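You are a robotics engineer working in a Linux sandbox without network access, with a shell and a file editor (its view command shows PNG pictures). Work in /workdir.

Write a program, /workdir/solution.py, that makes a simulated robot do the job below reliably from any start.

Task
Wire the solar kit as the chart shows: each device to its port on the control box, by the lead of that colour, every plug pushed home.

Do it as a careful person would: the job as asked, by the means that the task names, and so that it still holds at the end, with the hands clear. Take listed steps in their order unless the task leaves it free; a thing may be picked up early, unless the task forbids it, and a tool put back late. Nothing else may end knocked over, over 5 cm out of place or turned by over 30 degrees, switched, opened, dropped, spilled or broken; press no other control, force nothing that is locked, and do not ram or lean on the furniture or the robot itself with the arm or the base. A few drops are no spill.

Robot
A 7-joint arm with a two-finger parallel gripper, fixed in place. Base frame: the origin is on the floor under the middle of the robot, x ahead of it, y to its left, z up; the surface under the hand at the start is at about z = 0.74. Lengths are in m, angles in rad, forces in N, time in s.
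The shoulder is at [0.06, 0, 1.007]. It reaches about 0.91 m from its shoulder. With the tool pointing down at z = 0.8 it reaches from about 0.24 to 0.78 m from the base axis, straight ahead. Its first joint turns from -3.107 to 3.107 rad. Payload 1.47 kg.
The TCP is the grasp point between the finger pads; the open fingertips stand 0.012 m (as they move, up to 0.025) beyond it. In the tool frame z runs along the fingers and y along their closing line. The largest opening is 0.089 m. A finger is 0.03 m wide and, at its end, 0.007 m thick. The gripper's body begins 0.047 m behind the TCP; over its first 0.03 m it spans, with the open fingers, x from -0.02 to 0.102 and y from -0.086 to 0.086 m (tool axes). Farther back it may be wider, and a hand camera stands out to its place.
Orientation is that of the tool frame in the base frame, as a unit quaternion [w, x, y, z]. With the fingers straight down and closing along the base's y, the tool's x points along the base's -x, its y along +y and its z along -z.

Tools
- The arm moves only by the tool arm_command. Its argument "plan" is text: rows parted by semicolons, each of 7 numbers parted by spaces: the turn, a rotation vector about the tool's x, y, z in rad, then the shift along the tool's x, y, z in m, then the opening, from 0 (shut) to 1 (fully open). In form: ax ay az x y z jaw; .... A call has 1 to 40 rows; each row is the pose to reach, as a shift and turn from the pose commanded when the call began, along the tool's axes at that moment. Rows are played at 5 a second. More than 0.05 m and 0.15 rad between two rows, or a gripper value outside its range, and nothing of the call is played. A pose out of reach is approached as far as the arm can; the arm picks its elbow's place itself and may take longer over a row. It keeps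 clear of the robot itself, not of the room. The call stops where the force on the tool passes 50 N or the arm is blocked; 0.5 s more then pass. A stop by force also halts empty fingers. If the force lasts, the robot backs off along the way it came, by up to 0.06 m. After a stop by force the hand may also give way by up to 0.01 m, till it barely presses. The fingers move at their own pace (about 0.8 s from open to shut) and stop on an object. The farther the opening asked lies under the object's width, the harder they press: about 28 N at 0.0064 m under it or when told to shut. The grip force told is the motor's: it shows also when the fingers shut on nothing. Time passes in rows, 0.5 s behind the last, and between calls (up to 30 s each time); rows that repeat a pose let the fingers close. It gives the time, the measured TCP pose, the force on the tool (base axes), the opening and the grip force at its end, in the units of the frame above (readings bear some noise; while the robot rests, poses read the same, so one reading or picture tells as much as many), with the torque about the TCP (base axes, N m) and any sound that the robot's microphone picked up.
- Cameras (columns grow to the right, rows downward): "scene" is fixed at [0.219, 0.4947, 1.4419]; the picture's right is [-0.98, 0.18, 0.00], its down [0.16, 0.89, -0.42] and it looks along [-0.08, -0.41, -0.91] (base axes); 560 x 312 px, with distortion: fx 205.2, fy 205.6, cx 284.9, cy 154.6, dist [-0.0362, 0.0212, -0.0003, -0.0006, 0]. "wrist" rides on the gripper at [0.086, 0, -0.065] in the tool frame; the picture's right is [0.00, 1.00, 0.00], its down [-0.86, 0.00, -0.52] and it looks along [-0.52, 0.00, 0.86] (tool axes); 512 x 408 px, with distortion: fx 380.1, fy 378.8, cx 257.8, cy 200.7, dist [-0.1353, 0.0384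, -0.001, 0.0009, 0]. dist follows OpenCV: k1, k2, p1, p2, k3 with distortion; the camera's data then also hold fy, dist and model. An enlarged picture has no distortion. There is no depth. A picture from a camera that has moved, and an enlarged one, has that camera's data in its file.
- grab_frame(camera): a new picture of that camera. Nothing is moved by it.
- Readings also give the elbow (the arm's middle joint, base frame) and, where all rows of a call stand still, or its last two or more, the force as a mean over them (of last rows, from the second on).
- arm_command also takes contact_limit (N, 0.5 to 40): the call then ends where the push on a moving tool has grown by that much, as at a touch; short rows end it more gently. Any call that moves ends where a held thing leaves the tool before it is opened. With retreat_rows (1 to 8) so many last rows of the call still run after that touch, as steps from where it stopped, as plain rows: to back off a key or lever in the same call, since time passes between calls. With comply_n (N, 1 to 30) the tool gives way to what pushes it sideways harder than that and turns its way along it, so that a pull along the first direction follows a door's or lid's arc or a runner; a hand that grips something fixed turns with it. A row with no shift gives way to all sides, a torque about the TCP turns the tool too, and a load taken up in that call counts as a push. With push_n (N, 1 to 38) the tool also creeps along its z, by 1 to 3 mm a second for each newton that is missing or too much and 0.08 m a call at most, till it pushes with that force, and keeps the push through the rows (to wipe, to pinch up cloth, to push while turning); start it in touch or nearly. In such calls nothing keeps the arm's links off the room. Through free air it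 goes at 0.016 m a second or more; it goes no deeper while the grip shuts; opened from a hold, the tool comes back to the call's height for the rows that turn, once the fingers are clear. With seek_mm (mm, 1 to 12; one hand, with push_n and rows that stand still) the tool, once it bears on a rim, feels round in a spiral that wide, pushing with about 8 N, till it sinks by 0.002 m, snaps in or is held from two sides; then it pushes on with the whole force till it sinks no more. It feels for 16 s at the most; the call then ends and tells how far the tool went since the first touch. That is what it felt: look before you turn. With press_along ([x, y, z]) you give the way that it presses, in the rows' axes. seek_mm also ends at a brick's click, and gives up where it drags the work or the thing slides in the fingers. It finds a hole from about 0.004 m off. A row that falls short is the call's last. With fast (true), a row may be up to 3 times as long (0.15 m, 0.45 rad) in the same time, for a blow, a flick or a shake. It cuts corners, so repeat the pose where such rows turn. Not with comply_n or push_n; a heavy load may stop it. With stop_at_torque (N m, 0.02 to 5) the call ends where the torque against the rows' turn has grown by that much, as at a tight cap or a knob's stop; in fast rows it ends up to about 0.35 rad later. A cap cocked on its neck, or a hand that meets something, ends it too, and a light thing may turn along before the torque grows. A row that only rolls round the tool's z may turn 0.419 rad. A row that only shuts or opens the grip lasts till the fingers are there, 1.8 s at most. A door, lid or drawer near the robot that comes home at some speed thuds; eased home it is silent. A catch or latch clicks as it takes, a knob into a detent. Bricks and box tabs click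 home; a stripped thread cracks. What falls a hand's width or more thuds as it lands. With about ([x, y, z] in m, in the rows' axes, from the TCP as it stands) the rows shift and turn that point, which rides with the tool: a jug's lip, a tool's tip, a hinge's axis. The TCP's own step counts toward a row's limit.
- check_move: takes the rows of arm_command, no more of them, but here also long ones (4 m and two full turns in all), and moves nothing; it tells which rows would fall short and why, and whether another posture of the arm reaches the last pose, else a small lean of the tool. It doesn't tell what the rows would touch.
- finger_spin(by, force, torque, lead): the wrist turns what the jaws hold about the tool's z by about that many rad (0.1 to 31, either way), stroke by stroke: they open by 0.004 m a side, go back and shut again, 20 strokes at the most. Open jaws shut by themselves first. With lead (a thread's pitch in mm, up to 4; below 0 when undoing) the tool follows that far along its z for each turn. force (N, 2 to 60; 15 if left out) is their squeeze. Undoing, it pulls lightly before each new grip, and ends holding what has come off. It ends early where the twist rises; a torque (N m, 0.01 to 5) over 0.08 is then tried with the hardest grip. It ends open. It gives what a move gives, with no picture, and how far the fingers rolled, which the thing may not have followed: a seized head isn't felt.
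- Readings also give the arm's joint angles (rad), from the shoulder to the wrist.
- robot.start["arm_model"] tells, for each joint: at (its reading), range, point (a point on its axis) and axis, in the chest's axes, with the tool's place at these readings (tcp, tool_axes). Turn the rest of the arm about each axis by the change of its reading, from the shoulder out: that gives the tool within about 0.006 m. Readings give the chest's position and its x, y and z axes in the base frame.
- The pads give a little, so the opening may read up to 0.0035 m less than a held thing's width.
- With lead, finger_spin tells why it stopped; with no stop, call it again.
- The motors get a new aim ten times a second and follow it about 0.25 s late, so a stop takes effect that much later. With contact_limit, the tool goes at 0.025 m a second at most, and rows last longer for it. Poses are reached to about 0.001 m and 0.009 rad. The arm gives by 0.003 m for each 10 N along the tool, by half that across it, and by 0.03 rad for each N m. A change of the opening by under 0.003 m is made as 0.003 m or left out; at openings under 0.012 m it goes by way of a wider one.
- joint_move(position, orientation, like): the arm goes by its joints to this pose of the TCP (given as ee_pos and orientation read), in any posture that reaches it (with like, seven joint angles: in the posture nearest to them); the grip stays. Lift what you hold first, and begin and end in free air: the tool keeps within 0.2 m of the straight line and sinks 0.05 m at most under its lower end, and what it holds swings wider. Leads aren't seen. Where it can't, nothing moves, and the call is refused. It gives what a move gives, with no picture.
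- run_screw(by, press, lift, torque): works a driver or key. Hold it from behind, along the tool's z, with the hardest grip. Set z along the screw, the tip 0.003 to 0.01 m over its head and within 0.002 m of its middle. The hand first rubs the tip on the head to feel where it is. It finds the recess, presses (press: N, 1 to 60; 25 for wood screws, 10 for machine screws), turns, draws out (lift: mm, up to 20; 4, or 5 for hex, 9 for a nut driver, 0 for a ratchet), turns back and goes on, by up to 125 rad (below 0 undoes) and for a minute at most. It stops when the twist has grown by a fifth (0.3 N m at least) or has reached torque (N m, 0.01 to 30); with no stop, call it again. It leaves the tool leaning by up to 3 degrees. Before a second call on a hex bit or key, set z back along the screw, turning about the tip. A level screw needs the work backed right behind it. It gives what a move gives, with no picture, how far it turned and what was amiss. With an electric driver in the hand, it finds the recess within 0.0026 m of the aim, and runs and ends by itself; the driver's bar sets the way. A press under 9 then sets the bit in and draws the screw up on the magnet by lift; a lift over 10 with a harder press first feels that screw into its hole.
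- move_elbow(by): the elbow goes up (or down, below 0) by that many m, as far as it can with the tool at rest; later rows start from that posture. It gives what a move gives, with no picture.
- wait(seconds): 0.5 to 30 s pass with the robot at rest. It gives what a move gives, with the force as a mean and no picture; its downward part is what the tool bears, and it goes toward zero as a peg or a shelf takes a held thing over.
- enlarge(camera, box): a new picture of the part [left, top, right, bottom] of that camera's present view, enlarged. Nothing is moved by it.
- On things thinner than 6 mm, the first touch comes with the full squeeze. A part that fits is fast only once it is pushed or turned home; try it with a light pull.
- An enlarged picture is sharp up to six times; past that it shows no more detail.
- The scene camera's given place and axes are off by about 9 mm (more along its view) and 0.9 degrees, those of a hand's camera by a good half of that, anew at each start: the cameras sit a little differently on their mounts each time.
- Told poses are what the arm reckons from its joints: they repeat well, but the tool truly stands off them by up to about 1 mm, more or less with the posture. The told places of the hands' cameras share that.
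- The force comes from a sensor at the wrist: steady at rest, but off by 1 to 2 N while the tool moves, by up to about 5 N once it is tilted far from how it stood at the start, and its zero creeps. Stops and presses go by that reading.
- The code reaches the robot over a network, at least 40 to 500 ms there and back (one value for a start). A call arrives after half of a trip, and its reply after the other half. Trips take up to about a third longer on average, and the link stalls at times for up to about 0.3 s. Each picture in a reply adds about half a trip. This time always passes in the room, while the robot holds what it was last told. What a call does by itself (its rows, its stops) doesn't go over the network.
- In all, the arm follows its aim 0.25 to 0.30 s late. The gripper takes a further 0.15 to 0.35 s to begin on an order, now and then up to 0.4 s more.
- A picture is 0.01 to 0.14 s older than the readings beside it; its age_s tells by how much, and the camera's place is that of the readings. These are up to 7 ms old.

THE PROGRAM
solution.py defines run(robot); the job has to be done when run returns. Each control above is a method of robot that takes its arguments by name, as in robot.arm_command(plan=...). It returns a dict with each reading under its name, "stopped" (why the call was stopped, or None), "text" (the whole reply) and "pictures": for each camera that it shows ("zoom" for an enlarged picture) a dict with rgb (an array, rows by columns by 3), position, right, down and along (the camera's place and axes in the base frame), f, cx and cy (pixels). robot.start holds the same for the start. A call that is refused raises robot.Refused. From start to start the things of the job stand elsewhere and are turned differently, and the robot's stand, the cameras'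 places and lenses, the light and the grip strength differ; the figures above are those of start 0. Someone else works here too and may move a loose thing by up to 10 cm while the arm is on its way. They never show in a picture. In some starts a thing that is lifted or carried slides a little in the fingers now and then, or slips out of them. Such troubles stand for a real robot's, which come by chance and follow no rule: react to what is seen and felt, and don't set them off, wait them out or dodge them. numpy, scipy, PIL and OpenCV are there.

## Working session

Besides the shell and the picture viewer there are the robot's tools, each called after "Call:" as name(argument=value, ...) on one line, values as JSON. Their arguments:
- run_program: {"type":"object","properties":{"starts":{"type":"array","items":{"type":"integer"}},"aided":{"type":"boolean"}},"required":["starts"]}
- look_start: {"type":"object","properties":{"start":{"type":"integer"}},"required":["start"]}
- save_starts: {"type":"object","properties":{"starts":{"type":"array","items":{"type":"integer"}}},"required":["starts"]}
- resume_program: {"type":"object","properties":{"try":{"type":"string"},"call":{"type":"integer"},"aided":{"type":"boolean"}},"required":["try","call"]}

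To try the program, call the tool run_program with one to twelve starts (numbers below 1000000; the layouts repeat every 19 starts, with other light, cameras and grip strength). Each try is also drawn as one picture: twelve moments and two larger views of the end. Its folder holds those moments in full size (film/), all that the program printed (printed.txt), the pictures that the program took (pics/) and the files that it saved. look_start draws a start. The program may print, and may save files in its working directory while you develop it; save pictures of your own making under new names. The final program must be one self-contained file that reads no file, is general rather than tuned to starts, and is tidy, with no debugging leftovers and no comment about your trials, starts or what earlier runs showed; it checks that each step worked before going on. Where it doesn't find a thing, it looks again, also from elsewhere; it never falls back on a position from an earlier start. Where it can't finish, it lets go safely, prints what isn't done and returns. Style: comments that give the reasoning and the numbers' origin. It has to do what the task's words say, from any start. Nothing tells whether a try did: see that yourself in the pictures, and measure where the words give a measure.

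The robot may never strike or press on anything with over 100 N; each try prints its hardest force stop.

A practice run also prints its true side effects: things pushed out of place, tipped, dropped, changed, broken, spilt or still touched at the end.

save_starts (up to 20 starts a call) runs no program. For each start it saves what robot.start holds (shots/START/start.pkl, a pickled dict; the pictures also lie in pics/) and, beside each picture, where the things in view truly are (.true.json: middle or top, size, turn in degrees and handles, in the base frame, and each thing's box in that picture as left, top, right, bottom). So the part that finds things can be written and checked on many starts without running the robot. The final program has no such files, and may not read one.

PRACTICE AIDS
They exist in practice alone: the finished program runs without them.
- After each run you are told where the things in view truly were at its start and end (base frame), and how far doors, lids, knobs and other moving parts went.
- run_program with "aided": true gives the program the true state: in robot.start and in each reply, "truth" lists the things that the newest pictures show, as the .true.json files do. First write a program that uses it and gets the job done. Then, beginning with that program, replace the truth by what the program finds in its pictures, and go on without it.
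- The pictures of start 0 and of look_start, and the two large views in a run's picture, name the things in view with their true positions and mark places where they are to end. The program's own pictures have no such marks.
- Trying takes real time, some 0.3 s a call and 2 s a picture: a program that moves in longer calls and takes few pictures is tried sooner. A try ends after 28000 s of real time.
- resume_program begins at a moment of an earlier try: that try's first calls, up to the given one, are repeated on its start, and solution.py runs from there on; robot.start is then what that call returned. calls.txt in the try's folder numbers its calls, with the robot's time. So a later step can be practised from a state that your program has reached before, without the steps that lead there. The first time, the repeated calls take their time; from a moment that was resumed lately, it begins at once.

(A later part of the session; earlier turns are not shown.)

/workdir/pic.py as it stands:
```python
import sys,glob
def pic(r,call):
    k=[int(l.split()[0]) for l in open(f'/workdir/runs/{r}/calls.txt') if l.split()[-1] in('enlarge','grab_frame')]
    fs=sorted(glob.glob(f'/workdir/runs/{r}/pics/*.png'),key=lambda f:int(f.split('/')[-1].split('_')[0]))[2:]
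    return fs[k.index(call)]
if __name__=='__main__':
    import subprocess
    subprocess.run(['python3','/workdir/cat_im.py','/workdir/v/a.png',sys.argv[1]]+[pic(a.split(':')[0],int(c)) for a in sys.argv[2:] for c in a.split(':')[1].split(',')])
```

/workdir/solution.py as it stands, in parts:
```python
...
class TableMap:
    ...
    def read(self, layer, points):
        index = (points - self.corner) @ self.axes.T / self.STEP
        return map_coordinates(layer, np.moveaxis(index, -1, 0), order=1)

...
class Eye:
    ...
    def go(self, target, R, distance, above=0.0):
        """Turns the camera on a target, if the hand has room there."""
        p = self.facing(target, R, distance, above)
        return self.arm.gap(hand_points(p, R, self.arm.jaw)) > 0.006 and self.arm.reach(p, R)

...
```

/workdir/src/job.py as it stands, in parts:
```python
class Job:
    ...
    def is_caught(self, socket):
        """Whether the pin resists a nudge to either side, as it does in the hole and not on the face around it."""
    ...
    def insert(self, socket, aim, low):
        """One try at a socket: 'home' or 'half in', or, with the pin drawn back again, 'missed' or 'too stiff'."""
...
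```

```bash
cd /workdir && cat src/job.py
```

```text
class Job:
    """Wires one plug after another, and maps the table anew before each, since every move shifts the cords."""

    def __init__(self, robot):
        self.arm = Arm(robot)
        self.eye = Eye(self.arm)
        self.kit = Kit(self.eye)
        self.table = None
        # Where plugs went home, from where they were expected to, in socket axes. The sag is there from the outset.
        self.aims = [UP * PIN_SAG] * 2
        self.tried = []         # (what, where), so that what doesn't help isn't done over and over
        self.on_edge = []       # where the fingers have found a USB plug standing on its narrow side
        self.roll = ROLL        # which way such a plug is rolled next
        self.wound = set()      # the colours of leads that were seen wound round each other

    def open_sockets(self, colour):
        return [socket for socket in self.kit.sockets if socket.colour == colour and not socket.filled]

    def map_table(self):
        """Maps the table from three places. Returns whether the box still stands where it stood."""
        kit, arm, stayed = self.kit, self.arm, True
        self.table = TableMap(kit.origin, kit.yaw, kit.is_open)
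        for v in sorted((0.22, -0.03, -0.28), reverse=bool(kit.uv(arm.p)[1] > 0)):
            target = kit.point(-0.18, v)
            # The last joint ends where the tool faces straight out; the hand stays on its present side of that.
            askew = wrap(kit.yaw - bearing(target))
            yaw = bearing(target) + (min(askew, 0.2) if arm.q[6] < 0 else max(askew, -0.2))
            if self.eye.go(target, tool(yaw, -0.25), 0.44, 0.12) or self.eye.go(target, tool(yaw), 0.4, 0.3):
                arm.grip(FULL_OPENING)
                picture = self.eye.look()
                hidden = self.eye.fingers(picture)
                self.table.paste(picture, hidden)
                stayed &= kit.box_stayed(picture, hidden)
        return stayed

    def close_up(self, middle, yaw):
        """An enlarged picture of a plug that is thought to be there."""
        return self.eye.zoom(middle + block((-0.034, 0.028), (-0.02, 0.02), (-0.012, 0.012)) @ turn(UP * yaw).T)

    def last_look(self, plug):
        """The firm hold as a close picture gives it, since the lead may have been moved. None if it is gone."""
        colour, picture = plug.colour, self.close_up(plug.middle, plug.yaw)

        def lying(x):
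            return plug.middle + (x[0], x[1], 0), plug.yaw + x[2], x[3]

        def pose(x):
            middle, tilt = tipped(lying(x)[0], *lying(x))
            return middle, tilt @ turn(UP * lying(x)[1])

        # A raised tail shortens the outline. So does the shade on a USB plug's rear, by as much as 0.35 rad would.
        x, mismatch = fit_plug(picture, colour, self.table.wood, pose, (0, 0, 0, 0.3), (0.006, 0.006, 0.2, 0.12))
        log('    pitch %.2f' % x[3])
        if x[3] < (0.42 if colour == USB_LEAD else 0.12):
            x, mismatch = fit_plug(picture, colour, self.table.wood, lambda x: pose((*x, 0)),
                                   (0, 0, 0), (0.006, 0.006, 0.2))
            x = (*x, 0)
        log('    fit', np.array(x), 'mismatch %.2f' % mismatch, 'call', _CALLS[0])
        # The outline tends to overstate the pitch, by up to about 0.15 rad.
        return firm_hold(colour, *lying(x)[:2], max(x[3] - 0.07, 0)) if mismatch < 0.55 else None

    # Taking, carrying and laying down.

    def lower(self, hold):
        """Puts the fingertips down. Returns how far above the table they were stopped."""
        self.arm.move([hold.raised(0.03), hold.raised(hold.tips + 0.016)], jaw=hold.jaw)
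        self.arm.move([hold.raised(hold.tips or -0.003)], step=0.003, contact_limit=3)
        height = self.arm.p[2] - hold.p[2]
        log('    lowered %.4f' % height, np.round(self.arm.force, 1))
        if self.arm.reply['stopped']:
            self.arm.shift(UP * 0.0004)
        return height

    def holds(self, width):
        """Whether the fingers have stopped on something of that width; the pads give by a millimetre or two."""
        return abs(self.arm.opening - width) < 0.0025 and self.arm.opening > 0.002

    def let_go(self, jaw):
        """Opens and leaves along the fingers at first, in case the plug leans on one."""
        arm = self.arm
        arm.grip(jaw)
        out = arm.p - arm.R[:, 2] * 0.025
        arm.move([(out, arm.R), (out + UP * 0.045, arm.R)])

    def take(self, hold):
        """Shuts the fingers only if they got all the way down, and keeps only what has the right width."""
        if self.lower(hold) < hold.tips + 0.0025 + 0.002 * (hold.tips > 0):
            self.arm.grip(0)
            log('    opening %.4f' % self.arm.opening)
            if self.holds(hold.width):
                return True
            if hold.width == plug_width(USB_LEAD) and self.holds(plug_height(USB_LEAD)):
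                self.on_edge.append(hold.p + hold.R[:, 2] * TIP)
        self.let_go(hold.jaw)
        return False

    def carry(self, way):
        """Gently, so that a cord that is caught stops the hand before it pulls a plug out, which takes 5 N or more."""
        arm, rows = self.arm, between(self.arm.p, self.arm.R, way, 0.035)
        for _ in range(4):
            zero = arm.force
            if arm.play(rows, contact_limit=5):
                return True
            # A plug that only jerked past another cord leaves no force behind.
            if arm.opening < 0.002 or np.linalg.norm(arm.force - zero) > 3.5:
                break
            nearest = np.argmin([np.linalg.norm(p - arm.p) + 0.1 * np.linalg.norm(turn_of(R.T @ arm.R))
                                 for p, R in rows])
            rows = between(arm.p, arm.R, rows[min(nearest + 1, len(rows) - 1):], 0.036, 0.135)
        return False

    def bring(self, way, rest):
        """Carries the lead along the way. After a hoist it hangs free: the rest needs no feeling, and if a joint
        runs out up there, the arm may take another posture."""
        arm = self.arm
        if not self.carry(way[1:]) and (arm.reply['stopped'] or not rest):
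            return False
        if not rest:
            return True
        if not arm.move(rest[:3]) and (arm.reply['stopped'] or not arm.reach(*rest[2], rest[3:])):
            return False
        arm.robot.wait(seconds=1.5)         # till it has stopped swinging
        return arm.move(rest[3:])

    def lay_down(self, hold, p, R):
        """Lays what the hand still holds on the table at p; if the cord holds it back, where it gets to."""
        arm, p = self.arm, at_level(p, max(hold.p[2] + hold.tips, standing(p, R, hold.jaw + 0.004)[2]))
        if self.holds(hold.width):
            over, low = (at_level(p, np.clip(arm.p[2], p[2] + 0.03, TABLE + 0.3)), R), (p + UP * 0.012, R)
            if not self.carry([over, low]) and not arm.reply['stopped'] and arm.reach(*over, [low]):
                self.carry([low])
            arm.move([(at_level(arm.p, p[2] + 0.001), arm.R)], step=0.004, contact_limit=3)
        self.let_go(hold.jaw + 0.004)

    def get_clear(self):
        """Rises by feel, since another cord may hang on a finger; one that is plugged in is taut 25 cm up.

        If that stops the hand, it goes down again, and opens and turns to shed the cord, or, near the kit, steps aside.
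        """
        arm, low, R = self.arm, self.arm.p, self.arm.R
        if low[2] > TABLE + 0.25:
            return
        for jaw, swing in ((0.06, 0.9), (0.06, -0.9), (0.012, 0), (FULL_OPENING, 1.6), (FULL_OPENING, -1.6), (0.03, 0)):
            if arm.move([(low + UP * 0.1, arm.R), (aloft(low), arm.R)], contact_limit=4) or not arm.reply['stopped']:
                return
            log('NOTE hooked')
            shed = [(low, arm.R), (low, turn(UP * swing) @ R)]
            if arm.clearance(shed, jaw) > 0.004:
                arm.move(shed, jaw, contact_limit=5)
            else:
                aside = low - heading(self.kit.yaw) * 0.05 + left_of(self.kit.yaw) * swing * 0.04
                arm.move([(low, arm.R), (aside, arm.R)], contact_limit=5)

    def lay_elsewhere(self, hold, way, rest=()):
        """Moves a plug or its cord to a better place, or back where it was if something holds it."""
        self.arm.grip(hold.jaw)
        if self.arm.reach(*hold.raised(0.08), [*way, *rest]) and self.take(hold):
            arrived = self.bring(way if rest else way[:-1], rest)
            self.lay_down(hold, *((rest or way)[-1] if arrived else way[0]))

    def rake(self, hold, pull):
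        """Draws a cord away from the kit with shut fingers, where the hand has no room to grip."""
        arm = self.arm
        arm.grip(0)
        if arm.reach(hold.p + UP * 0.08 + pull / 2, hold.R, [hold.raised(0), (hold.p + pull, hold.R)]):
            if self.lower(hold) < 0.006:
                arm.shift(pull, step=0.01, contact_limit=10)
                arm.shift(UP * 0.004 - unit(pull) * 0.006)
            arm.shift(UP * 0.08 + pull / 3)

    # Plugging in.

    def plug_in(self, plug, socket, way, rest=()):
        """Takes a plug to its socket and pushes it home. If any step fails, the plug ends up lying on the table."""
        arm, hold = self.arm, firm_hold(plug.colour, plug.middle, plug.yaw)
        arm.grip(hold.jaw)
        if not arm.reach(*hold.raised(0.08), [*way, *rest, home_pose(socket)]):
            return
        hold = self.last_look(plug)
        if not hold or self.kit.gap(hand_points(*hold.raised(hold.tips), hold.jaw)) < 0.001 or not self.take(hold):
            return
        # The plug sits that much lower in the fingers as they stood higher than they should.
        low = np.clip(arm.p[2] - hold.p[2] - hold.seat, -min(hold.seat, 0.005), 0.002)
        if not self.bring(way, rest):
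            return self.lay_down(hold, hold.p, hold.R)
        result = self.try_socket(socket, (rest[2] if rest else way[0])[0], low)
        if result == 'too stiff':
            # The devices stand firm against any push, so this plug goes there, and the other to the box.
            self.back_off(socket)
            device = self.open_sockets(plug.colour)[-1]
            if arm.reach(*waiting_pose(device), [home_pose(device)]):
                socket, result = device, self.try_socket(device, socket.place, low)
        if result not in ('home', 'half in'):
            return self.put_aside(socket)
        arm.grip(hold.jaw)
        socket.filled = True
        socket.home = socket.snapped = result == 'home'
        if socket.home:
            self.leave(socket)
        else:
            self.press_home(socket)

    def try_socket(self, socket, came_from, low):
        """Tries the place where the socket is seen, and then places around it. Returns what `insert` does."""
        self.sight_socket(socket, came_from)
        probe(self, 'brought', socket.colour)
        result = 'missed'
        for step in SEARCH:
            if result == 'missed' and self.holds(plug_width(socket.colour)):
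                result = self.insert(socket, np.mean(self.aims, 0) + np.r_[0, step] * SEARCH_STEP, low)
        return result

    def back_off(self, socket):
        arm, inward = self.arm, heading(socket.yaw)
        self.carry([(arm.p - inward * 0.01, arm.R), (arm.p - inward * 0.03 + UP * 0.04, arm.R)])

    def put_aside(self, socket):
        """Lays the plug in the hand down before a socket that did not take it."""
        self.back_off(socket)
        hold = firm_hold(socket.colour, socket.place - heading(socket.yaw) * 0.1, socket.yaw)
        self.lay_down(hold, hold.p, hold.R)
        if socket in self.kit.ports:
            self.kit.find_box(bearing(self.kit.box))

    def sight_socket(self, socket, came_from):
        """Looks past the fingers at the socket, first from the side that the cord trails to.

        If cords hide it from both sides, the place found before stands, and the push will tell.
        """
        arm, (home, R), left = self.arm, home_pose(socket), left_of(socket.yaw)
        first = 1 if (came_from - home) @ left > 0 else -1
        for side in (first, -first):
            p = home - heading(socket.yaw) * 0.035 + left * side * 0.035 + UP * 0.06
            if arm.clearance([(arm.p, arm.R), (p, R)], arm.opening) > 0.002 and self.carry([(p, R)]):
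                spot = self.kit.measure(socket, (0.014, 0.01), 0.6)
                if spot:
                    return self.kit.correct(socket, spot.place())
        log('DOUBT', socket.name)

    def push(self, socket, start, R, most, travel=None):
        """Pushes along a line from start, step by step: 'home' at the snap, 'missed', or 'stuck' in the hole.

        With `travel`, the pin is in the hole already and home within that distance; only the fingers can miss.
        The arm gives by about 0.5 mm for each newton and sags by a third of that, so each step aims anew at the line.
        At first the line follows the push of the hole's chamfer; under load it is kept, or the plug would fold in
        the fingers. A pin that jams is rocked about its tip. At a port the pin also bears down: each newton of that
        lets the box stand 0.8 N more before it slides.
        """
        arm, snaps, axes, inward = self.arm, self.arm.snaps, turn(UP * socket.yaw), heading(socket.yaw)
        tip, tilts = axes @ (0.032, 0, -0.022), itertools.cycle(WIGGLES)    # the pin's tip from the TCP
        port, touch, before, deepest, tilt, stalls = socket in self.kit.ports, None, -1.0, -1.0, np.eye(3), 0
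        arm.play([(start, R)] * 2)
        zero = arm.force
        for _ in range(45):
            force = arm.force - zero
            push, gone = -force @ inward, (arm.p + arm.R @ R.T @ tip - tip - start) @ inward
            log('      ', np.round((arm.p + arm.R @ R.T @ tip - tip - start) @ axes * 1e3, 1), np.round(force @ axes, 1), np.round(turn_of(tilt) @ axes, 2)[1:])
            if touch is None and push > 2:
                touch, start = gone, start + UP * 0.0004
            inside = bool(travel) or touch is not None and gone - touch > 0.0015
            limit, loaded = most if inside else PROBING, inside and push > PROBING
            across = force + push * inward - UP * np.clip(push - 10, 0, 12) * (port and inside)
            stalls = stalls + 1 if push > limit - 2.5 and (not inside or gone < deepest + 0.0005) else 0
            deepest = deepest if stalls else gone
            # If the hand gets well past the pin's length, the box is sliding, or the plug in the fingers.
            if (arm.snaps > snaps or arm.opening < 0.002 or stalls > (5 if inside else 3) or np.linalg.norm(across) > 15
                    or gone > (travel or (PIN + 0.01 if touch is None else touch + PIN + 0.004))):
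                break
            if touch is not None and (port or not loaded):
                start = start + np.clip(across * 0.00015, -0.0005, 0.0005)
            if push > 7 and gone - before < 0.0006:
                tilt = turn(axes @ next(tilts))
            before, step = gone, np.clip((limit - push) * 0.0004, -0.001, 0.0018)
< truncated lines 276-318 >
..., 'call', _CALLS[0])
        probe(self, 'pushed', socket.colour)
        if result == 'home':
            self.aims.append(np.clip((arm.p - home) @ axes, -0.003, 0.003) * (0, 1, 1))
            return 'home'
        # A plug that folds in the fingers feels like one that goes in, and would fall if it were let go.
        if result == 'stuck' and not self.is_caught(socket):
            result = 'missed'
        if result == 'stuck' and not choice or not self.draw_out(socket, start, R):
            return 'half in'
        return 'missed' if result == 'missed' else 'too stiff'

    def straddle(self, socket, p):
        """Brings the open fingers down astride a plug that is in its socket. True if they got to p."""
        arm, (home, R) = self.arm, home_pose(socket)
        arm.grip(plug_width(socket.colour) + 0.008)
        return ((np.linalg.norm(arm.p - home) < 0.02 or arm.reach(p + UP * 0.07, R, [(p, R), (home, R)]))
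                and arm.move([(p, R)], step=0.012, contact_limit=8))

    def press_home(self, socket):
        """Pushes on the plug's shoulders, where the fingers can't slip. Returns what `push` does, if it came to that."""
        arm, (home, R) = self.arm, home_pose(socket)
        # In the firm hold the fingers' front corners are 24 mm ahead of the shoulders and 2 mm over the axis.
        # They go behind the shoulders and just under the axis: a push any lower would jam the pin.
        start = home + turn(UP * socket.yaw) @ (np.mean(self.aims, 0) - (0.024 + PIN, 0, 0.0045))
        probe(self, 'loose', socket.colour)
        result = None
        if self.straddle(socket, start + UP * 0.002):
            # A plug that is barely in droops, and the fingers shut above it. They feel lower, and lift it to the line.
            for droop in (0, 0.007, 0.01):
                arm.play([(start - UP * droop, R)] * 2)
                arm.grip(0)
                probe(self, 'gripped', socket.colour)
                result = self.push(socket, start, R, HARDEST_PUSH, PIN + 0.008)
                log('    insert pressed-' + result, 'opening %.4f' % arm.opening, 'call', _CALLS[0])
                arm.grip(plug_width(socket.colour) + 0.008)
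                if result != 'missed':
                    break
        # A plug that has snapped once would snap again. If it stands the push instead, it was home already.
        socket.firm = socket.snapped and result == 'stuck'
        socket.home = socket.firm or result == 'home'
        socket.snapped |= socket.home
        self.leave(socket)
        return result

    def take_out(self, socket):
        """Draws out a plug that won't go home and lays it on the table, so that it can be taken anew."""
        arm, (home, R), inward = self.arm, home_pose(socket), heading(socket.yaw)
        p = home - (inward + UP) * 0.005        # about as far as such a plug stands out and droops
        if self.straddle(socket, p):
            arm.grip(0)
            log('    opening %.4f' % arm.opening)
            if self.holds(plug_width(socket.colour)) and self.draw_out(socket, p - inward * PIN, R):
                socket.filled = False
                return self.put_aside(socket)
            socket.filled = arm.opening > 0.002     # fingers that shut on nothing show that it has fallen out
            arm.grip(plug_width(socket.colour) + 0.008)
        self.leave(socket)

    def leave(self, socket):
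        arm, inward = self.arm, heading(socket.yaw)
        arm.move([(arm.p + UP * 0.02 - inward * 0.006, arm.R), (arm.p + UP * 0.06 - inward * 0.025, arm.R)])

    def stands_out(self, socket):
        """How far the plug in this socket is from home, as the present view shows it; None if none shows."""
        inward, axes = heading(socket.yaw), turn(UP * socket.yaw)
        middle = socket.place - inward * HALF_BODY
        x, mismatch = fit_plug(self.close_up(middle, socket.yaw), socket.colour, self.table.wood,
                               lambda x: (middle + axes @ (-x[0], x[1], 0), axes), (0, 0), (0.005, 0.003),
                               rear_only=True)
        return x[0] if mismatch < 0.6 else None

    def inspect(self):
        """Looks at every plug that is in, and presses those that may not be home. True if nothing was amiss."""
        kit, outs = self.kit, {}
        self.arm.grip(0.03)
        filled = [socket for socket in kit.sockets if socket.filled]
        for socket in sorted(filled, key=lambda socket: kit.uv(socket.place)[1]):
            if any(self.eye.go(socket.place, tool(socket.yaw, lean), far) for lean, far in ((0.2, 0.2), (0.3, 0.26))):
                out = self.stands_out(socket)
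                log('check', socket.name, out)
                # A plug that has fallen out may lie right below, and pass for one that is in; the bare hole tells.
                if (out is None or abs(out) > 0.004 or not socket.home) and kit.measure(socket, (0.014, 0.01), 0.6):
                    socket.filled = socket.snapped = socket.home = socket.firm = False
                elif out is not None:
                    outs[socket] = out
        # The box creeps by a few millimetres as it is pushed, so its plugs are measured against each other.
        row = np.median([out for socket, out in outs.items() if socket in kit.ports and socket.home] or [0])
        proud = []
        for socket, out in outs.items():
            most = 0.004 + row * (socket in kit.ports)
            if not socket.firm and out > most:
                # Its own cord on the table below can lengthen a plug's outline, but hardly in a steeper look as well.
                if not self.eye.go(socket.place, tool(socket.yaw, 0.5), 0.2) or (self.stands_out(socket) or out) > most:
                    proud.append(socket)
        amiss = [socket for socket in kit.sockets if socket in proud or not socket.home]
        for socket in amiss:
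            if socket.filled:
                log('NOTE press', socket.name)
                stood = self.press_home(socket) == 'stuck'
                if not socket.snapped and (socket in proud or not stood):
                    self.take_out(socket)
                self.get_clear()
        return not amiss

    # Choosing what to do next.

    def options(self, plan, plug):
        """What can be done with this plug: (cost, what, how often at one place, planning, action).

        A lead's first plug goes to the box. One of the two may be stiffer than the box can stand without sliding;
        if that shows, the other is still free to take its place, and the devices stand firm against either.
        """
        sockets = self.open_sockets(plug.colour)
        near, far = range(6, min(len(plug.cord) - 4, 13), 2), range(14, len(plug.cord) - 4, 3)

        def straight():
            way = plan.way_to(plug, sockets[0])
            return way and (plug, sockets[0], way)

        def hoisted():
            way = plan.hoist_to(plug, *sockets)
            return way and (plug, sockets[0], *way)

        def move(holds):
            return plan.move_plug(plug, holds, sockets) if len(sockets) == 1 else plan.lay_out(plug, holds)

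        def rolled(by):
            return plan.move_plug(plug, plan.body_holds(plug), sockets, by)

        def cord(points):
            return plan.cord_holds(plug.colour, plug.cord, points, plug)

        if plug.on_edge and len(sockets) == 1:
            yield 0.05, 'roll over', 2, lambda: rolled(self.roll) or rolled(-self.roll), self.lay_elsewhere
        if plug.score > 0:
            if plan.lies_free(plug) and not plug.on_edge:
                yield 0.0, 'plug in', 2, straight if len(sockets) == 1 else hoisted, self.plug_in
                if len(sockets) == 2 and not self.table.covers(plug):
                    yield 0.13, 'plug in', 2, straight, self.plug_in
            if not plan.crossed(plug):
                yield 0.14, 'move by body', 1, lambda: move(plan.body_holds(plug)), self.lay_elsewhere
            yield 0.15, 'move by cord', 1, lambda: move(cord(near)), self.lay_elsewhere
            if not plan.fits(firm_hold(plug.colour, plug.middle, plug.yaw)):
                yield 0.16, 'rake', 2, lambda: plan.rake(plug), self.rake
            cost = 1.0 if plan.crossed(plug) else 0.5
            yield cost, 'move by body', 1, lambda: move(plan.body_holds(plug)), self.lay_elsewhere
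        yield 0.9, 'drag', 2, lambda: plan.drag_cord(plug.colour, plug.cord, cord(far)), self.lay_elsewhere

    def loose_plugs(self, colour):
        """The lead's free plugs. Where none shows, the ends of its cord stand for them."""
        kit, sockets = self.kit, [socket for socket in self.kit.sockets if socket.colour == colour]
        if any(socket.place is None for socket in sockets):
            return []
        used = [socket for socket in sockets if socket.filled]

        def seated(plug):
            """A plug in its socket shows in the map too, shifted by up to 15 mm, since it is above the table."""
            return any(np.linalg.norm((plug.middle - socket.place + heading(socket.yaw) * HALF_BODY)[:2]) < 0.025
                       and abs(wrap(plug.yaw - socket.yaw)) < 0.6 for socket in used)

        plugs = [plug for plug in self.table.plugs(colour)
                 if not seated(plug) and kit.gap(plug.middle + UP * 0.025) > 0.003]
        if plugs:
            return plugs[:len(sockets) - len(used)]
        # If both ends are at the used socket, the free plug lies under the other, and a drag will tell which is which.
        ends = self.table.cord_ends(colour)
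        return [end for end in ends if all(np.linalg.norm(end.middle - socket.place) > 0.07 for socket in used)] or ends

    def in_the_way(self, colour, plugs):
        """The loose leads that lie across this one, and would be hoisted with it, or that lean on its device."""
        others = {other for plug in plugs for other in self.table.covers(plug)}.union(
            *(self.table.before(socket) for socket in self.open_sockets(colour) if plugs))
        return {other for other in others - {colour} if self.open_sockets(other)}

    def step(self):
        """Does one thing towards the job. False if there was nothing that could be done."""
        plan, options = Planner(self.kit, self.table), []
        leads = {colour: self.loose_plugs(colour) if self.open_sockets(colour) else [] for colour in TINTS}
        for plug in leads[USB_LEAD]:
            plug.on_edge = any(np.linalg.norm(plug.middle - place) < 0.02 for place in self.on_edge)
        for a, b in itertools.combinations(filter(leads.get, leads), 2):
            if self.table.runs_under(leads[a], b) and self.table.runs_under(leads[b], a):
                log('NOTE wound', a, b)
                self.wound |= {a, b}
        # A lead that is begun is finished. Then comes the USB lead, whose plugs have to stay flat, with what lies on
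        # it; then those near the kit, which later loops would cover. Each goes by its outer plug, which has more room.
        # Two leads wound round each other would rise together. They come last, when other loops hold one down.
        urgent = {USB_LEAD} | self.in_the_way(USB_LEAD, leads[USB_LEAD])
        for colour, plugs in leads.items():
            log('  ', colour, len(self.open_sockets(colour)), [(*np.round(self.kit.uv(p.middle), 3).tolist(), round(float(wrap(p.yaw - self.kit.yaw)), 1), round(float(p.score), 2)) for p in plugs], self.in_the_way(colour, plugs) or '') if self.open_sockets(colour) else None
            distances = [-self.kit.uv(plug.middle)[0] for plug in plugs]
            for plug, distance in zip(plugs, distances):
                rank = (-0.5 if len(self.open_sockets(colour)) == 1 else
                        min(distances) - 0.45 * (colour in urgent) + 0.8 * (colour in self.wound))
                rank += 0.3 * bool(self.in_the_way(colour, plugs)) + 0.03 * (distance < max(distances))
                options += [(rank + cost, plug, *rest) for cost, *rest in self.options(plan, plug)]
        dump_map(self, sum(leads.values(), []))
        for _, plug, what, most, planning, action in sorted(options, key=lambda option: option[0]):
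            deed = what, plug.colour, plug.on_edge
            often = sum(done == deed and np.linalg.norm(place - plug.middle) < 0.015 for done, place in self.tried)
            found = often < most and planning()
            if found:
                log('>>', what, plug.colour, np.array(self.kit.uv(plug.middle)), found[1].name if what == 'plug in' else '', 't', self.arm.reply['t'], 'call', _CALLS[0], 'real %.0f' % (time.time() - _T0))
                self.tried.append((deed, plug.middle))
                if plug.on_edge:
                    # Whatever is done now may lay it flat. If its cord puts it back, the other way may do.
                    self.on_edge, self.roll = [], -self.roll
                action(*found)
                self.get_clear()
                return True
        return False

    def finish(self):
        """Lays down whatever is still in the hand, takes the hand clear, and says what isn't done."""
        arm, kit = self.arm, self.kit
        if arm.jaw == 0 and arm.opening > 0.002:
            jaw, place = arm.opening + 0.008, kit.point(-0.16, np.clip(kit.uv(arm.p)[1], -0.3, 0.3))
            hold = Hold(standing(place, arm.R, jaw), arm.R, jaw, arm.opening)
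            self.lay_down(hold, hold.p, hold.R)
        arm.move([(arm.p + UP * 0.05, arm.R), (aloft(arm.p), arm.R)])
        for socket in kit.sockets:
            if not socket.home:
                print('Not done: the %s lead is not %s the %s.' % (
                    socket.colour, 'pushed home in' if socket.filled else 'in', socket.name))

    def work(self):
        """Ten rounds are the least. The rest is for mishaps and for tangles, which can take many small moves."""
        kit, setbacks = self.kit, 0
        if not kit.survey():
            return
        for _ in range(80):
            if setbacks == 5:
                break
            if all(socket.filled for socket in kit.sockets):
                if self.inspect():
                    return
                setbacks += 1
            elif not self.map_table():
                log('BOX MOVED')
                setbacks += not (kit.find_box(bearing(kit.box)) and self.map_table())
            elif not self.step():
                # Nothing could be done. New pictures may show more, and what failed once may work the next time.
                setbacks, self.tried = setbacks + 1, []
                log('NOTE idle')
                kit.find_missing()
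        self.inspect()


def run(robot):
    robot = counted(robot)
    job = Job(robot)
    try:
        job.work()
    except robot.Refused as refusal:
        print('Stopped, since the robot refused a move:', refusal)
    job.finish()
    log('END', [socket.name for socket in job.kit.sockets if not socket.home], 'real %.0f' % (time.time() - _T0))
    log('TIMES', {k: (v[0], round(v[1])) for k, v in _TIMES.items()})
```

```bash
cd /workdir && sed -n 272,330p src/job.py; diff src_055/job.py src/job.py
```

```text
                start = start + np.clip(across * 0.00015, -0.0005, 0.0005)
            if push > 7 and gone - before < 0.0006:
                tilt = turn(axes @ next(tilts))
            before, step = gone, np.clip((limit - push) * 0.0004, -0.001, 0.0018)
            aim = start + inward * (gone + step) + UP * step / 3 * (loaded and not port)
            arm.play([(aim + tip - tilt @ tip, tilt @ R)] * 2)
        # The push is taken off, so that the hand doesn't jump when it lets go.
        arm.shift(inward * min((arm.force - zero) @ inward, 0) * 0.0004)
        stuck = (loaded if travel else inside) and arm.opening > 0.002
        return 'home' if arm.snaps > snaps else 'stuck' if stuck else 'missed'

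    def draw_out(self, socket, start, R):
        """Draws the pin back to `start`. False if it doesn't come."""
        arm, inward = self.arm, heading(socket.yaw)
        zero = arm.force
        for _ in range(10):
            gone, pull = (arm.p - start) @ inward, (arm.force - zero) @ inward
            if gone < 0.002 and pull < 6:
                return True
            if pull > BOX_HOLDS:
                break
            arm.play([(start + inward * (gone - 0.003), R)] * 2)
        arm.shift(inward * (arm.force - zero) @ inward * 0.0004)
        return False

    def is_caught(self, socket):
        """Whether the pin resists a nudge to either side, as it does in the hole and not on the face around it."""
        arm, p, R, left, forces = self.arm, self.arm.p, self.arm.R, left_of(socket.yaw), []
        for side in (1, -1, 0):
            arm.play([(p + left * side * 0.0025, R)] * 2)
            forces.append(arm.force @ left)
        log('    nudge', np.round(forces, 1))
        return forces[1] - forces[0] > 5

    def insert(self, socket, aim, low):
        """One try at a socket: 'home' or 'half in', or, with the pin drawn back again, 'missed' or 'too stiff'."""
        arm, (home, R), inward, axes = self.arm, home_pose(socket), heading(socket.yaw), turn(UP * socket.yaw)
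        home, choice = home + UP * low, socket in self.kit.ports and len(self.open_sockets(socket.colour)) == 2
        start = home + axes @ aim - inward * (PIN + 0.006)
        if np.linalg.norm(arm.p - start) > 0.02:
            # From above, between the plugs beside it.
            before = start - inward * 0.003
            if not arm.move([(before + UP * 0.03, R), (before, R)], contact_limit=6):
                return 'missed'
        arm.move([(start, R)])
        result = self.push(socket, start, R, BOX_HOLDS if choice else HARDEST_PUSH)
        log('    insert', result, 'end', np.round((arm.p - home) @ axes * 1e3, 1), 'aim', aim, 'call', _CALLS[0])
        probe(self, 'pushed', socket.colour)
        if result == 'home':
            self.aims.append(np.clip((arm.p - home) @ axes, -0.003, 0.003) * (0, 1, 1))
            return 'home'
        # A plug that folds in the fingers feels like one that goes in, and would fall if it were let go.
        if result == 'stuck' and not self.is_caught(socket):
            result = 'missed'
        if result == 'stuck' and not choice or not self.draw_out(socket, start, R):
            return 'half in'
        return 'missed' if result == 'missed' else 'too stiff'

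    def straddle(self, socket, p):
296a297,305
>     def is_caught(self, socket):
>         """Whether the pin resists a nudge to either side, as it does in the hole and not on the face around it."""
>         arm, p, R, left, forces = self.arm, self.arm.p, self.arm.R, left_of(socket.yaw), []
>         for side in (1, -1, 0):
>             arm.play([(p + left * side * 0.0025, R)] * 2)
>             forces.append(arm.force @ left)
>         log('    nudge', np.round(forces, 1))
>         return forces[1] - forces[0] > 5
> 
313a323,325
>         # A plug that folds in the fingers feels like one that goes in, and would fall if it were let go.
>         if result == 'stuck' and not self.is_caught(socket):
>             result = 'missed'
326c338
<         """Takes the plug by its strain relief and pushes on its shoulders, where the fingers can't slip."""
---
>         """Pushes on the plug's shoulders, where the fingers can't slip. Returns what `push` does, if it came to that."""
348a361
>         return result
359a373
>             socket.filled = arm.opening > 0.002     # fingers that shut on nothing show that it has fallen out
385,387c399,400
<                 if out is not None:
<                     outs[socket] = out
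<                 elif kit.measure(socket, (0.008, 0.006), 0.7):
---
>                 # A plug that has fallen out may lie right below, and pass for one that is in; the bare hole tells.
>                 if (out is None or abs(out) > 0.004 or not socket.home) and kit.measure(socket, (0.014, 0.01), 0.6):
388a402,403
>                 elif out is not None:
>                     outs[socket] = out
402,403c417,418
<                 self.press_home(socket)
<                 if socket in proud and not socket.snapped:
---
>                 stood = self.press_home(socket) == 'stuck'
>                 if not socket.snapped and (socket in proud or not stood):
456a472
>         used = [socket for socket in sockets if socket.filled]
458,463c474,485
<         def loose(plug):
<             return not any(socket.filled and np.linalg.norm(plug.middle - socket.place) < 0.07
<                            and (plug.score == 0 or abs(wrap(plug.yaw - socket.yaw)) < 0.6) for socket in sockets)
< 
<         plugs = [plug for plug in self.table.plugs(colour) if loose(plug) and kit.gap(plug.middle + UP * 0.025) > 0.003]
<         return plugs[:len(self.open_sockets(colour))] or list(filter(loose, self.table.cord_ends(colour)))
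---
>         def seated(plug):
>             """A plug in its socket shows in the map too, shifted by up to 15 mm, since it is above the table."""
>             return any(np.linalg.norm((plug.middle - socket.place + heading(socket.yaw) * HALF_BODY)[:2]) < 0.025
>                        and abs(wrap(plug.yaw - socket.yaw)) < 0.6 for socket in used)
> 
>         plugs = [plug for plug in self.table.plugs(colour)
>                  if not seated(plug) and kit.gap(plug.middle + UP * 0.025) > 0.003]
>         if plugs:
>             return plugs[:len(sockets) - len(used)]
>         # If both ends are at the used socket, the free plug lies under the other, and a drag will tell which is which.
>         ends = self.table.cord_ends(colour)
>         return [end for end in ends if all(np.linalg.norm(end.middle - socket.place) > 0.07 for socket in used)] or ends
```

```bash
cd /workdir && python3 - <<'E'
import re
s=open('src/job.py').read()
a=s.index('    def is_caught(self'); b=s.index('    def insert(self')
s=s[:a]+s[b:]
old='''        # A plug that folds in the fingers feels like one that goes in, and would fall if it were let go.
        if result == 'stuck' and not self.is_caught(socket):
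            result = 'missed'
'''
assert old in s
s=s.replace(old,'')
s=s.replace('''"""Pushes on the plug's shoulders, where the fingers can't slip. Returns what `push` does, if it came to that."""''','''"""Pushes on the plug's shoulders, where the fingers can't slip. Returns what `push` does, or None."""''')
open('src/job.py','w').write(s)
E
python3 strip.py; python3 -c "import solution; print('ok')"; awk 'length>120' solution.py; cp solution.py solution_059.py; rm -rf src_059; cp -r src src_059; nproc
ls -d */ | head -30; for d in $(ls -d */05[4-8]_* 2>/dev/null); do echo $d $(stat -c '%w | %y' $d | cut -c12-19,50-58); done
```

```text
1810 lines; longest 120 0
ok
2
pics/
runs/
shots/
src/
src_021/
src_023/
src_030/
src_039/
src_044/
src_045/
src_046/
src_049/
src_055/
src_059/
start0/
v/
runs/054_start96 17:52:1217:53:35.
runs/055_start100 17:54:1018:24:23.
runs/055_start101 17:54:2118:22:13.
runs/055_start102 17:54:1018:19:36.
runs/055_start103 17:54:2118:18:26.
runs/055_start98 17:54:1018:27:38.
runs/055_start99 17:54:1018:21:25.
runs/056_start104 18:28:3418:54:52.
runs/056_start105 18:28:3418:56:43.
runs/056_start106 18:28:4518:56:33.
runs/056_start107 18:28:3418:59:12.
runs/056_start108 18:28:4718:56:44.
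runs/056_start109 18:28:3418:59:38.
runs/057_start110 19:00:4119:32:47.
runs/057_start111 19:00:4119:39:24.
runs/057_start112 19:00:5119:25:53.
runs/057_start113 19:00:5119:40:09.
runs/057_start114 19:00:4119:39:52.
runs/057_start115 19:00:5119:45:16.
runs/057_start287 19:00:4119:34:44.
runs/058_start96 19:50:3719:53:57.
```

Call:
run_program(starts=[134,306,117,118,119])

```text
start 134: the program ran to its end; ended at 5500 s after 2904 calls; force stops 0; side effects: none; picture: runs/059_start134/film.png
truly, at the start (base frame, m): yellow lead middle [0.474, 0.184, 0.742]; yellow plug middle [0.387, 0.075, 0.746], turned 151.0 degrees; yellow plug middle [0.426, 0.053, 0.746], turned 151.0 degrees; red lead middle [0.383, -0.136, 0.743]; red plug middle [0.296, -0.029, 0.746], turned 37.0 degrees; red plug middle [0.332, -0.006, 0.746], turned 30.0 degrees; blue lead middle [0.331, 0.355, 0.742]; blue plug middle [0.295, 0.22, 0.746], turned 174.0 degrees; blue plug middle [0.34, 0.216, 0.746], turned 174.0 degrees; green lead middle [0.523, 0.344, 0.761]; green plug middle [0.46, 0.228, 0.746], turned 152.0 degrees; green plug middle [0.502, 0.209, 0.746], turned 154.0 degrees; white lead middle [0.445, -0.18, 0.743]; white plug middle [0.479, -0.045, 0.745], turned -24.0 degrees; white plug middle [0.52, -0.064, 0.745], turned -23.0 degrees; control box middle [0.605, 0.129, 0.793], turned -85.0 degrees
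truly, at the end (base frame, m): yellow lead middle [0.509, 0.265, 0.764]; yellow plug middle [0.539, 0.42, 0.776], turned 92.0 degrees; yellow plug middle [0.612, 0.207, 0.776], turned -79.0 degrees; red lead middle [0.469, 0.226, 0.77]; red plug middle [0.617, 0.168, 0.776], turned -88.0 degrees; red plug middle [0.539, 0.3, 0.776], turned 89.0 degrees; blue lead middle [0.503, 0.051, 0.756]; blue plug middle [0.622, 0.131, 0.776], turned -83.0 degrees; blue plug middle [0.541, -0.039, 0.775], turned 88.0 degrees; green lead middle [0.498, 0.011, 0.766]; green plug middle [0.54, -0.149, 0.776], turned 85.0 degrees; green plug middle [0.626, 0.092, 0.776], turned 99.0 degrees; white lead middle [0.533, -0.086, 0.774]; white plug middle [0.632, 0.056, 0.776], turned 96.0 degrees; white plug middle [0.54, -0.279, 0.776], turned 86.0 degrees; control box middle [0.691, 0.14, 0.793], turned -82.0 degrees
Not done: the green lead is not pushed home in the FAN port.
Not done: the white lead is not pushed home in the USB port.

start 306: the program ran to its end; ended at 1361 s after 576 calls; force stops 0; side effects: none; picture: runs/059_start306/film.png
truly, at the start (base frame, m): yellow lead middle [0.224, 0.468, 0.742]; yellow plug middle [0.307, 0.356, 0.746], turned -134.0 degrees; yellow plug middle [0.338, 0.389, 0.746], turned -134.0 degrees; red lead middle [0.499, 0.171, 0.744]; red plug middle [0.361, 0.168, 0.746], turned 81.0 degrees; red plug middle [0.363, 0.19, 0.746], turned 93.0 degrees; blue lead middle [0.074, 0.46, 0.742]; blue plug middle [0.158, 0.348, 0.746], turned -134.0 degrees; blue plug middle [0.189, 0.381, 0.746], turned -134.0 degrees; green lead middle [0.281, 0.55, 0.742]; green plug middle [0.352, 0.43, 0.746], turned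 -140.0 degrees; green plug middle [0.386, 0.459, 0.746], turned -140.0 degrees; white lead middle [0.477, 0.231, 0.744]; white plug middle [0.39, 0.335, 0.745], turned 32.0 degrees; white plug middle [0.425, 0.363, 0.745], turned 29.0 degrees
truly, at the end (base frame, m): yellow lead middle [0.224, 0.522, 0.751]; yellow plug middle [0.388, 0.531, 0.776], turned -59.0 degrees; yellow plug middle [0.226, 0.679, 0.775], turned 135.0 degrees; red lead middle [0.277, 0.561, 0.765]; red plug middle [0.312, 0.594, 0.777], turned 134.0 degrees; red plug middle [0.409, 0.498, 0.776], turned -57.0 degrees; blue lead middle [0.393, 0.326, 0.755]; blue plug middle [0.551, 0.354, 0.776], turned -45.0 degrees; blue plug middle [0.429, 0.466, 0.776], turned -58.0 degrees; green lead middle [0.457, 0.273, 0.755]; green plug middle [0.449, 0.434, 0.776], turned -57.0 degrees; green plug middle [0.629, 0.276, 0.775], turned 135.0 degrees; white lead middle [0.548, 0.258, 0.766]; white plug middle [0.721, 0.184, 0.776], turned 136.0 degrees; white plug middle [0.47, 0.402, 0.776], turned -56.0 degrees

start 117: the program ran to its end; ended at 1041 s after 490 calls; force stops 0; side effects: none; picture: runs/059_start117/film.png
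truly, at the start (base frame, m): yellow lead middle [0.411, 0.161, 0.742]; yellow plug middle [0.409, 0.021, 0.746], turned -171.0 degrees; yellow plug middle [0.454, 0.028, 0.746], turned -171.0 degrees; red lead middle [0.358, -0.238, 0.742]; red plug middle [0.274, -0.127, 0.746], turned 28.0 degrees; red plug middle [0.314, -0.106, 0.746], turned 28.0 degrees; blue lead middle [0.227, 0.172, 0.742]; blue plug middle [0.228, 0.033, 0.746], turned -171.0 degrees; blue plug middle [0.272, 0.04, 0.746], turned -171.0 degrees; green lead middle [0.393, 0.301, 0.743]; green plug middle [0.417, 0.164, 0.746], turned -161.0 degrees; green plug middle [0.46, 0.179, 0.746], turned -161.0 degrees; white lead middle [0.458, -0.225, 0.742]; white plug middle [0.403, -0.103, 0.745], turned 22.0 degrees; white plug middle [0.445, -0.086, 0.745], turned 22.0 degrees; control box middle [0.587, 0.073, 0.793], turned -92.0 degrees
truly, at the end (base frame, m): yellow lead middle [0.385, 0.244, 0.756]; yellow plug middle [0.49, 0.371, 0.776], turned 88.0 degrees; yellow plug middle [0.522, 0.153, 0.776], turned 87.0 degrees; red lead middle [0.459, 0.201, 0.764]; red plug middle [0.52, 0.115, 0.776], turned -95.0 degrees; red plug middle [0.49, 0.25, 0.777], turned 91.0 degrees; blue lead middle [0.376, 0.006, 0.754]; blue plug middle [0.489, -0.09, 0.777], turned -90.0 degrees; blue plug middle [0.519, 0.077, 0.775], turned -92.0 degrees; green lead middle [0.382, -0.071, 0.753]; green plug middle [0.491, -0.2, 0.776], turned -90.0 degrees; green plug middle [0.517, 0.039, 0.776], turned -92.0 degrees; white lead middle [0.434, -0.166, 0.757]; white plug middle [0.514, 0.0, 0.776], turned -92.0 degrees; white plug middle [0.49, -0.331, 0.776], turned -88.0 degrees

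start 118: the program ran to its end; ended at 1186 s after 499 calls; force stops 0; side effects: none; picture: runs/059_start118/film.png
truly, at the start (base frame, m): yellow lead middle [0.178, 0.435, 0.743]; yellow plug middle [0.301, 0.372, 0.746], turned -109.0 degrees; yellow plug middle [0.316, 0.415, 0.746], turned -110.0 degrees; red lead middle [0.468, 0.068, 0.742]; red plug middle [0.415, 0.197, 0.746], turned 13.0 degrees; red plug middle [0.459, 0.207, 0.746], turned 13.0 degrees; blue lead middle [0.168, 0.39, 0.743]; blue plug middle [0.253, 0.289, 0.746], turned -125.0 degrees; blue plug middle [0.291, 0.312, 0.746], turned -124.0 degrees; green lead middle [0.255, 0.441, 0.743]; green plug middle [0.355, 0.375, 0.746], turned -96.0 degrees; green plug middle [0.403, 0.402, 0.746], turned -113.0 degrees; white lead middle [0.588, 0.099, 0.742]; white plug middle [0.546, 0.232, 0.745], turned 8.0 degrees; white plug middle [0.59, 0.238, 0.745], turned 8.0 degrees
truly, at the end (base frame, m): yellow lead middle [0.253, 0.479, 0.755]; yellow plug middle [0.402, 0.493, 0.776], turned -45.0 degrees; yellow plug middle [0.262, 0.643, 0.777], turned 135.0 degrees; red lead middle [0.316, 0.524, 0.761]; red plug middle [0.429, 0.467, 0.776], turned -45.0 degrees; red plug middle [0.346, 0.558, 0.776], turned 136.0 degrees; blue lead middle [0.499, 0.323, 0.761]; blue plug middle [0.456, 0.44, 0.776], turned -44.0 degrees; blue plug middle [0.587, 0.318, 0.777], turned 134.0 degrees; green lead middle [0.545, 0.268, 0.758]; green plug middle [0.483, 0.413, 0.776], turned -44.0 degrees; green plug middle [0.665, 0.241, 0.776], turned -47.0 degrees; white lead middle [0.57, 0.203, 0.75]; white plug middle [0.512, 0.386, 0.776], turned -41.0 degrees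; white plug middle [0.756, 0.149, 0.776], turned 133.0 degrees

start 119: the program ran to its end; ended at 1297 s after 560 calls; force stops 0; side effects: none; picture: runs/059_start119/film.png
truly, at the start (base frame, m): yellow lead middle [0.279, 0.552, 0.743]; yellow plug middle [0.298, 0.419, 0.746], turned -153.0 degrees; yellow plug middle [0.352, 0.427, 0.746], turned -158.0 degrees; red lead middle [0.549, 0.112, 0.742]; red plug middle [0.429, 0.181, 0.746], turned 51.0 degrees; red plug middle [0.457, 0.216, 0.746], turned 51.0 degrees; blue lead middle [0.286, 0.396, 0.742]; blue plug middle [0.36, 0.292, 0.746], turned -155.0 degrees; blue plug middle [0.401, 0.311, 0.746], turned -155.0 degrees; green lead middle [0.297, 0.59, 0.744]; green plug middle [0.387, 0.478, 0.746], turned -126.0 degrees; green plug middle [0.419, 0.526, 0.746], turned -136.0 degrees; white lead middle [0.648, 0.237, 0.742]; white plug middle [0.526, 0.304, 0.745], turned 52.0 degrees; white plug middle [0.553, 0.34, 0.745], turned 52.0 degrees
truly, at the end (base frame, m): yellow lead middle [0.332, 0.606, 0.766]; yellow plug middle [0.461, 0.536, 0.776], turned 128.0 degrees; yellow plug middle [0.297, 0.678, 0.777], turned -39.0 degrees; red lead middle [0.371, 0.549, 0.752]; red plug middle [0.484, 0.505, 0.776], turned -52.0 degrees; red plug middle [0.382, 0.594, 0.776], turned 135.0 degrees; blue lead middle [0.536, 0.362, 0.766]; blue plug middle [0.506, 0.475, 0.776], turned -54.0 degrees; blue plug middle [0.622, 0.354, 0.776], turned 135.0 degrees; green lead middle [0.59, 0.299, 0.763]; green plug middle [0.53, 0.445, 0.776], turned -53.0 degrees; green plug middle [0.7, 0.276, 0.777], turned -32.0 degrees; white lead middle [0.61, 0.235, 0.751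]; white plug middle [0.553, 0.414, 0.776], turned -50.0 degrees; white plug middle [0.792, 0.184, 0.776], turned 135.0 degrees
```

```bash
cd /workdir && cmp solution.py solution_059.py && ls runs | tail -8 && cat runs/059_start134/printed.txt | tail -5 && cat rounds.py ends.py && python3 rounds.py 059_start134 | head -120
```

```text
057_start115
057_start287
058_start96
059_start117
059_start118
059_start119
059_start134
059_start306
Not done: the green lead is not pushed home in the FAN port.
Not done: the white lead is not pushed home in the USB port.
import sys,re
for run in sys.argv[1:]:
    L=[l.split() for l in open(f'runs/{run}/calls.txt')]
    s=''.join({'arm_command':'a','joint_move':'J','grab_frame':'G','enlarge':'E','wait':'W'}[l[-1]] for l in L)
    parts=re.split(r'GJ+a*GJ+a*G',s)
    print(run,len(parts)-1,' | '.join(re.sub(r'a{4,}',lambda m:'a%d'%len(m.group()),p) for p in parts[1:]))
# the last ten enlarged pictures of each run, one row a run -> v/a.png
import sys,cv2,numpy as np
from pic import pic
rows=[]
for run in sys.argv[1:]:
    E=[int(l.split()[0]) for l in open(f'runs/{run}/calls.txt') if l.split()[-1]=='enlarge'][-10:]
    r=np.hstack([cv2.resize(cv2.resize(cv2.imread(pic(run,c)),(512,410))[:,136:376],(150,256),interpolation=cv2.INTER_AREA) for c in E]); cv2.putText(r,run,(2,14),0,0.5,(0,255,255),1); rows.append(r)
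cv2.imwrite('v/a.png',np.vstack(rows))
059_start134 76 aJJEa6WaaEa218J | JGaJJEa6WaaEa44JJaEa24Ja18Ja | aJJEa7Ja | aJJa9Ja | aJJEa7Ja | aJa9Ja | aJJEa7Ja | aJJa9Ja | aJJEa7Ja | aJJa9Ja | aJJEa7Ja | aJJa9Ja | aJJEa7Ja | aJJa11JJa | aJJEa7Ja | aJa9Ja | aJJEa7Ja | aJJa9Ja | aJJEa7Ja | aJJa9Ja | aJJa6Ja | aJJa9Ja | aJJEa7Ja | aJJa9Ja | aJEa6WaaEa19Ja | aJJEa6Ea24Ja | aaJa | aJJa7Ja | aJJEa6EaEa46Ja | aJa5Wa6Ja | aJEa6WaaEaEa57Ja | aJEa6Ea18Ja | aJa6Wa6Ja | aJJEa6WaaEa27JJaEa22Ja | aJJEa6Ea49Ja | aJEa6WaaEaEa254J | JGaJEa6WaaEa29JJaEa28Ja | aJa10Ja | aJJEa6Ea18JEEJEJJEJEJJEEJEJEJEEJJEJEaJJa23Ja | aJJEa5Ja | aJJEa7Ja | aJJa9Ja | aJJEa7Ja | aJJa9Ja | aJJEa7Ja | aJJa9Ja | aJJEa7Ja | aJJa9Ja | aJJEa7Ja | aJJa9Ja | aJJEa7Ja | aJJa9Ja | aJJa5JaGaJJGJGaJJa6Ja | aJJa9Ja | aJJEa7Ja | aJJa9Ja | aJJa6Ja | aJJa9Ja | aJJEa7Ja | aJJa9Ja | aJEa5Ea20Ja | aJa5Ja | aJJa5Ja | aJJa5Ja | aJJa7Ja | aJJa10Ja | aJEa6Ea46JJEEJEJEJEEJJEEJEEJEEJEEaJJEJEaJEJEaJa29Ja11JGaJa22Ja4Ja54Ja | aJJa9Ja | aJa10Ja | aJJa10Ja | aJJa5Ja | aJJa5Ja | aJJa5Ja | aJJa10Ja | aJa9Ja | aJEa6Ea23JJEJEJEJJEEJJEEJEEJEEJJEEJJEJEaaJa35Ja57JJEJJEEJJEEJEEJEEJJEEaJEJEaaJa40Ja54
```

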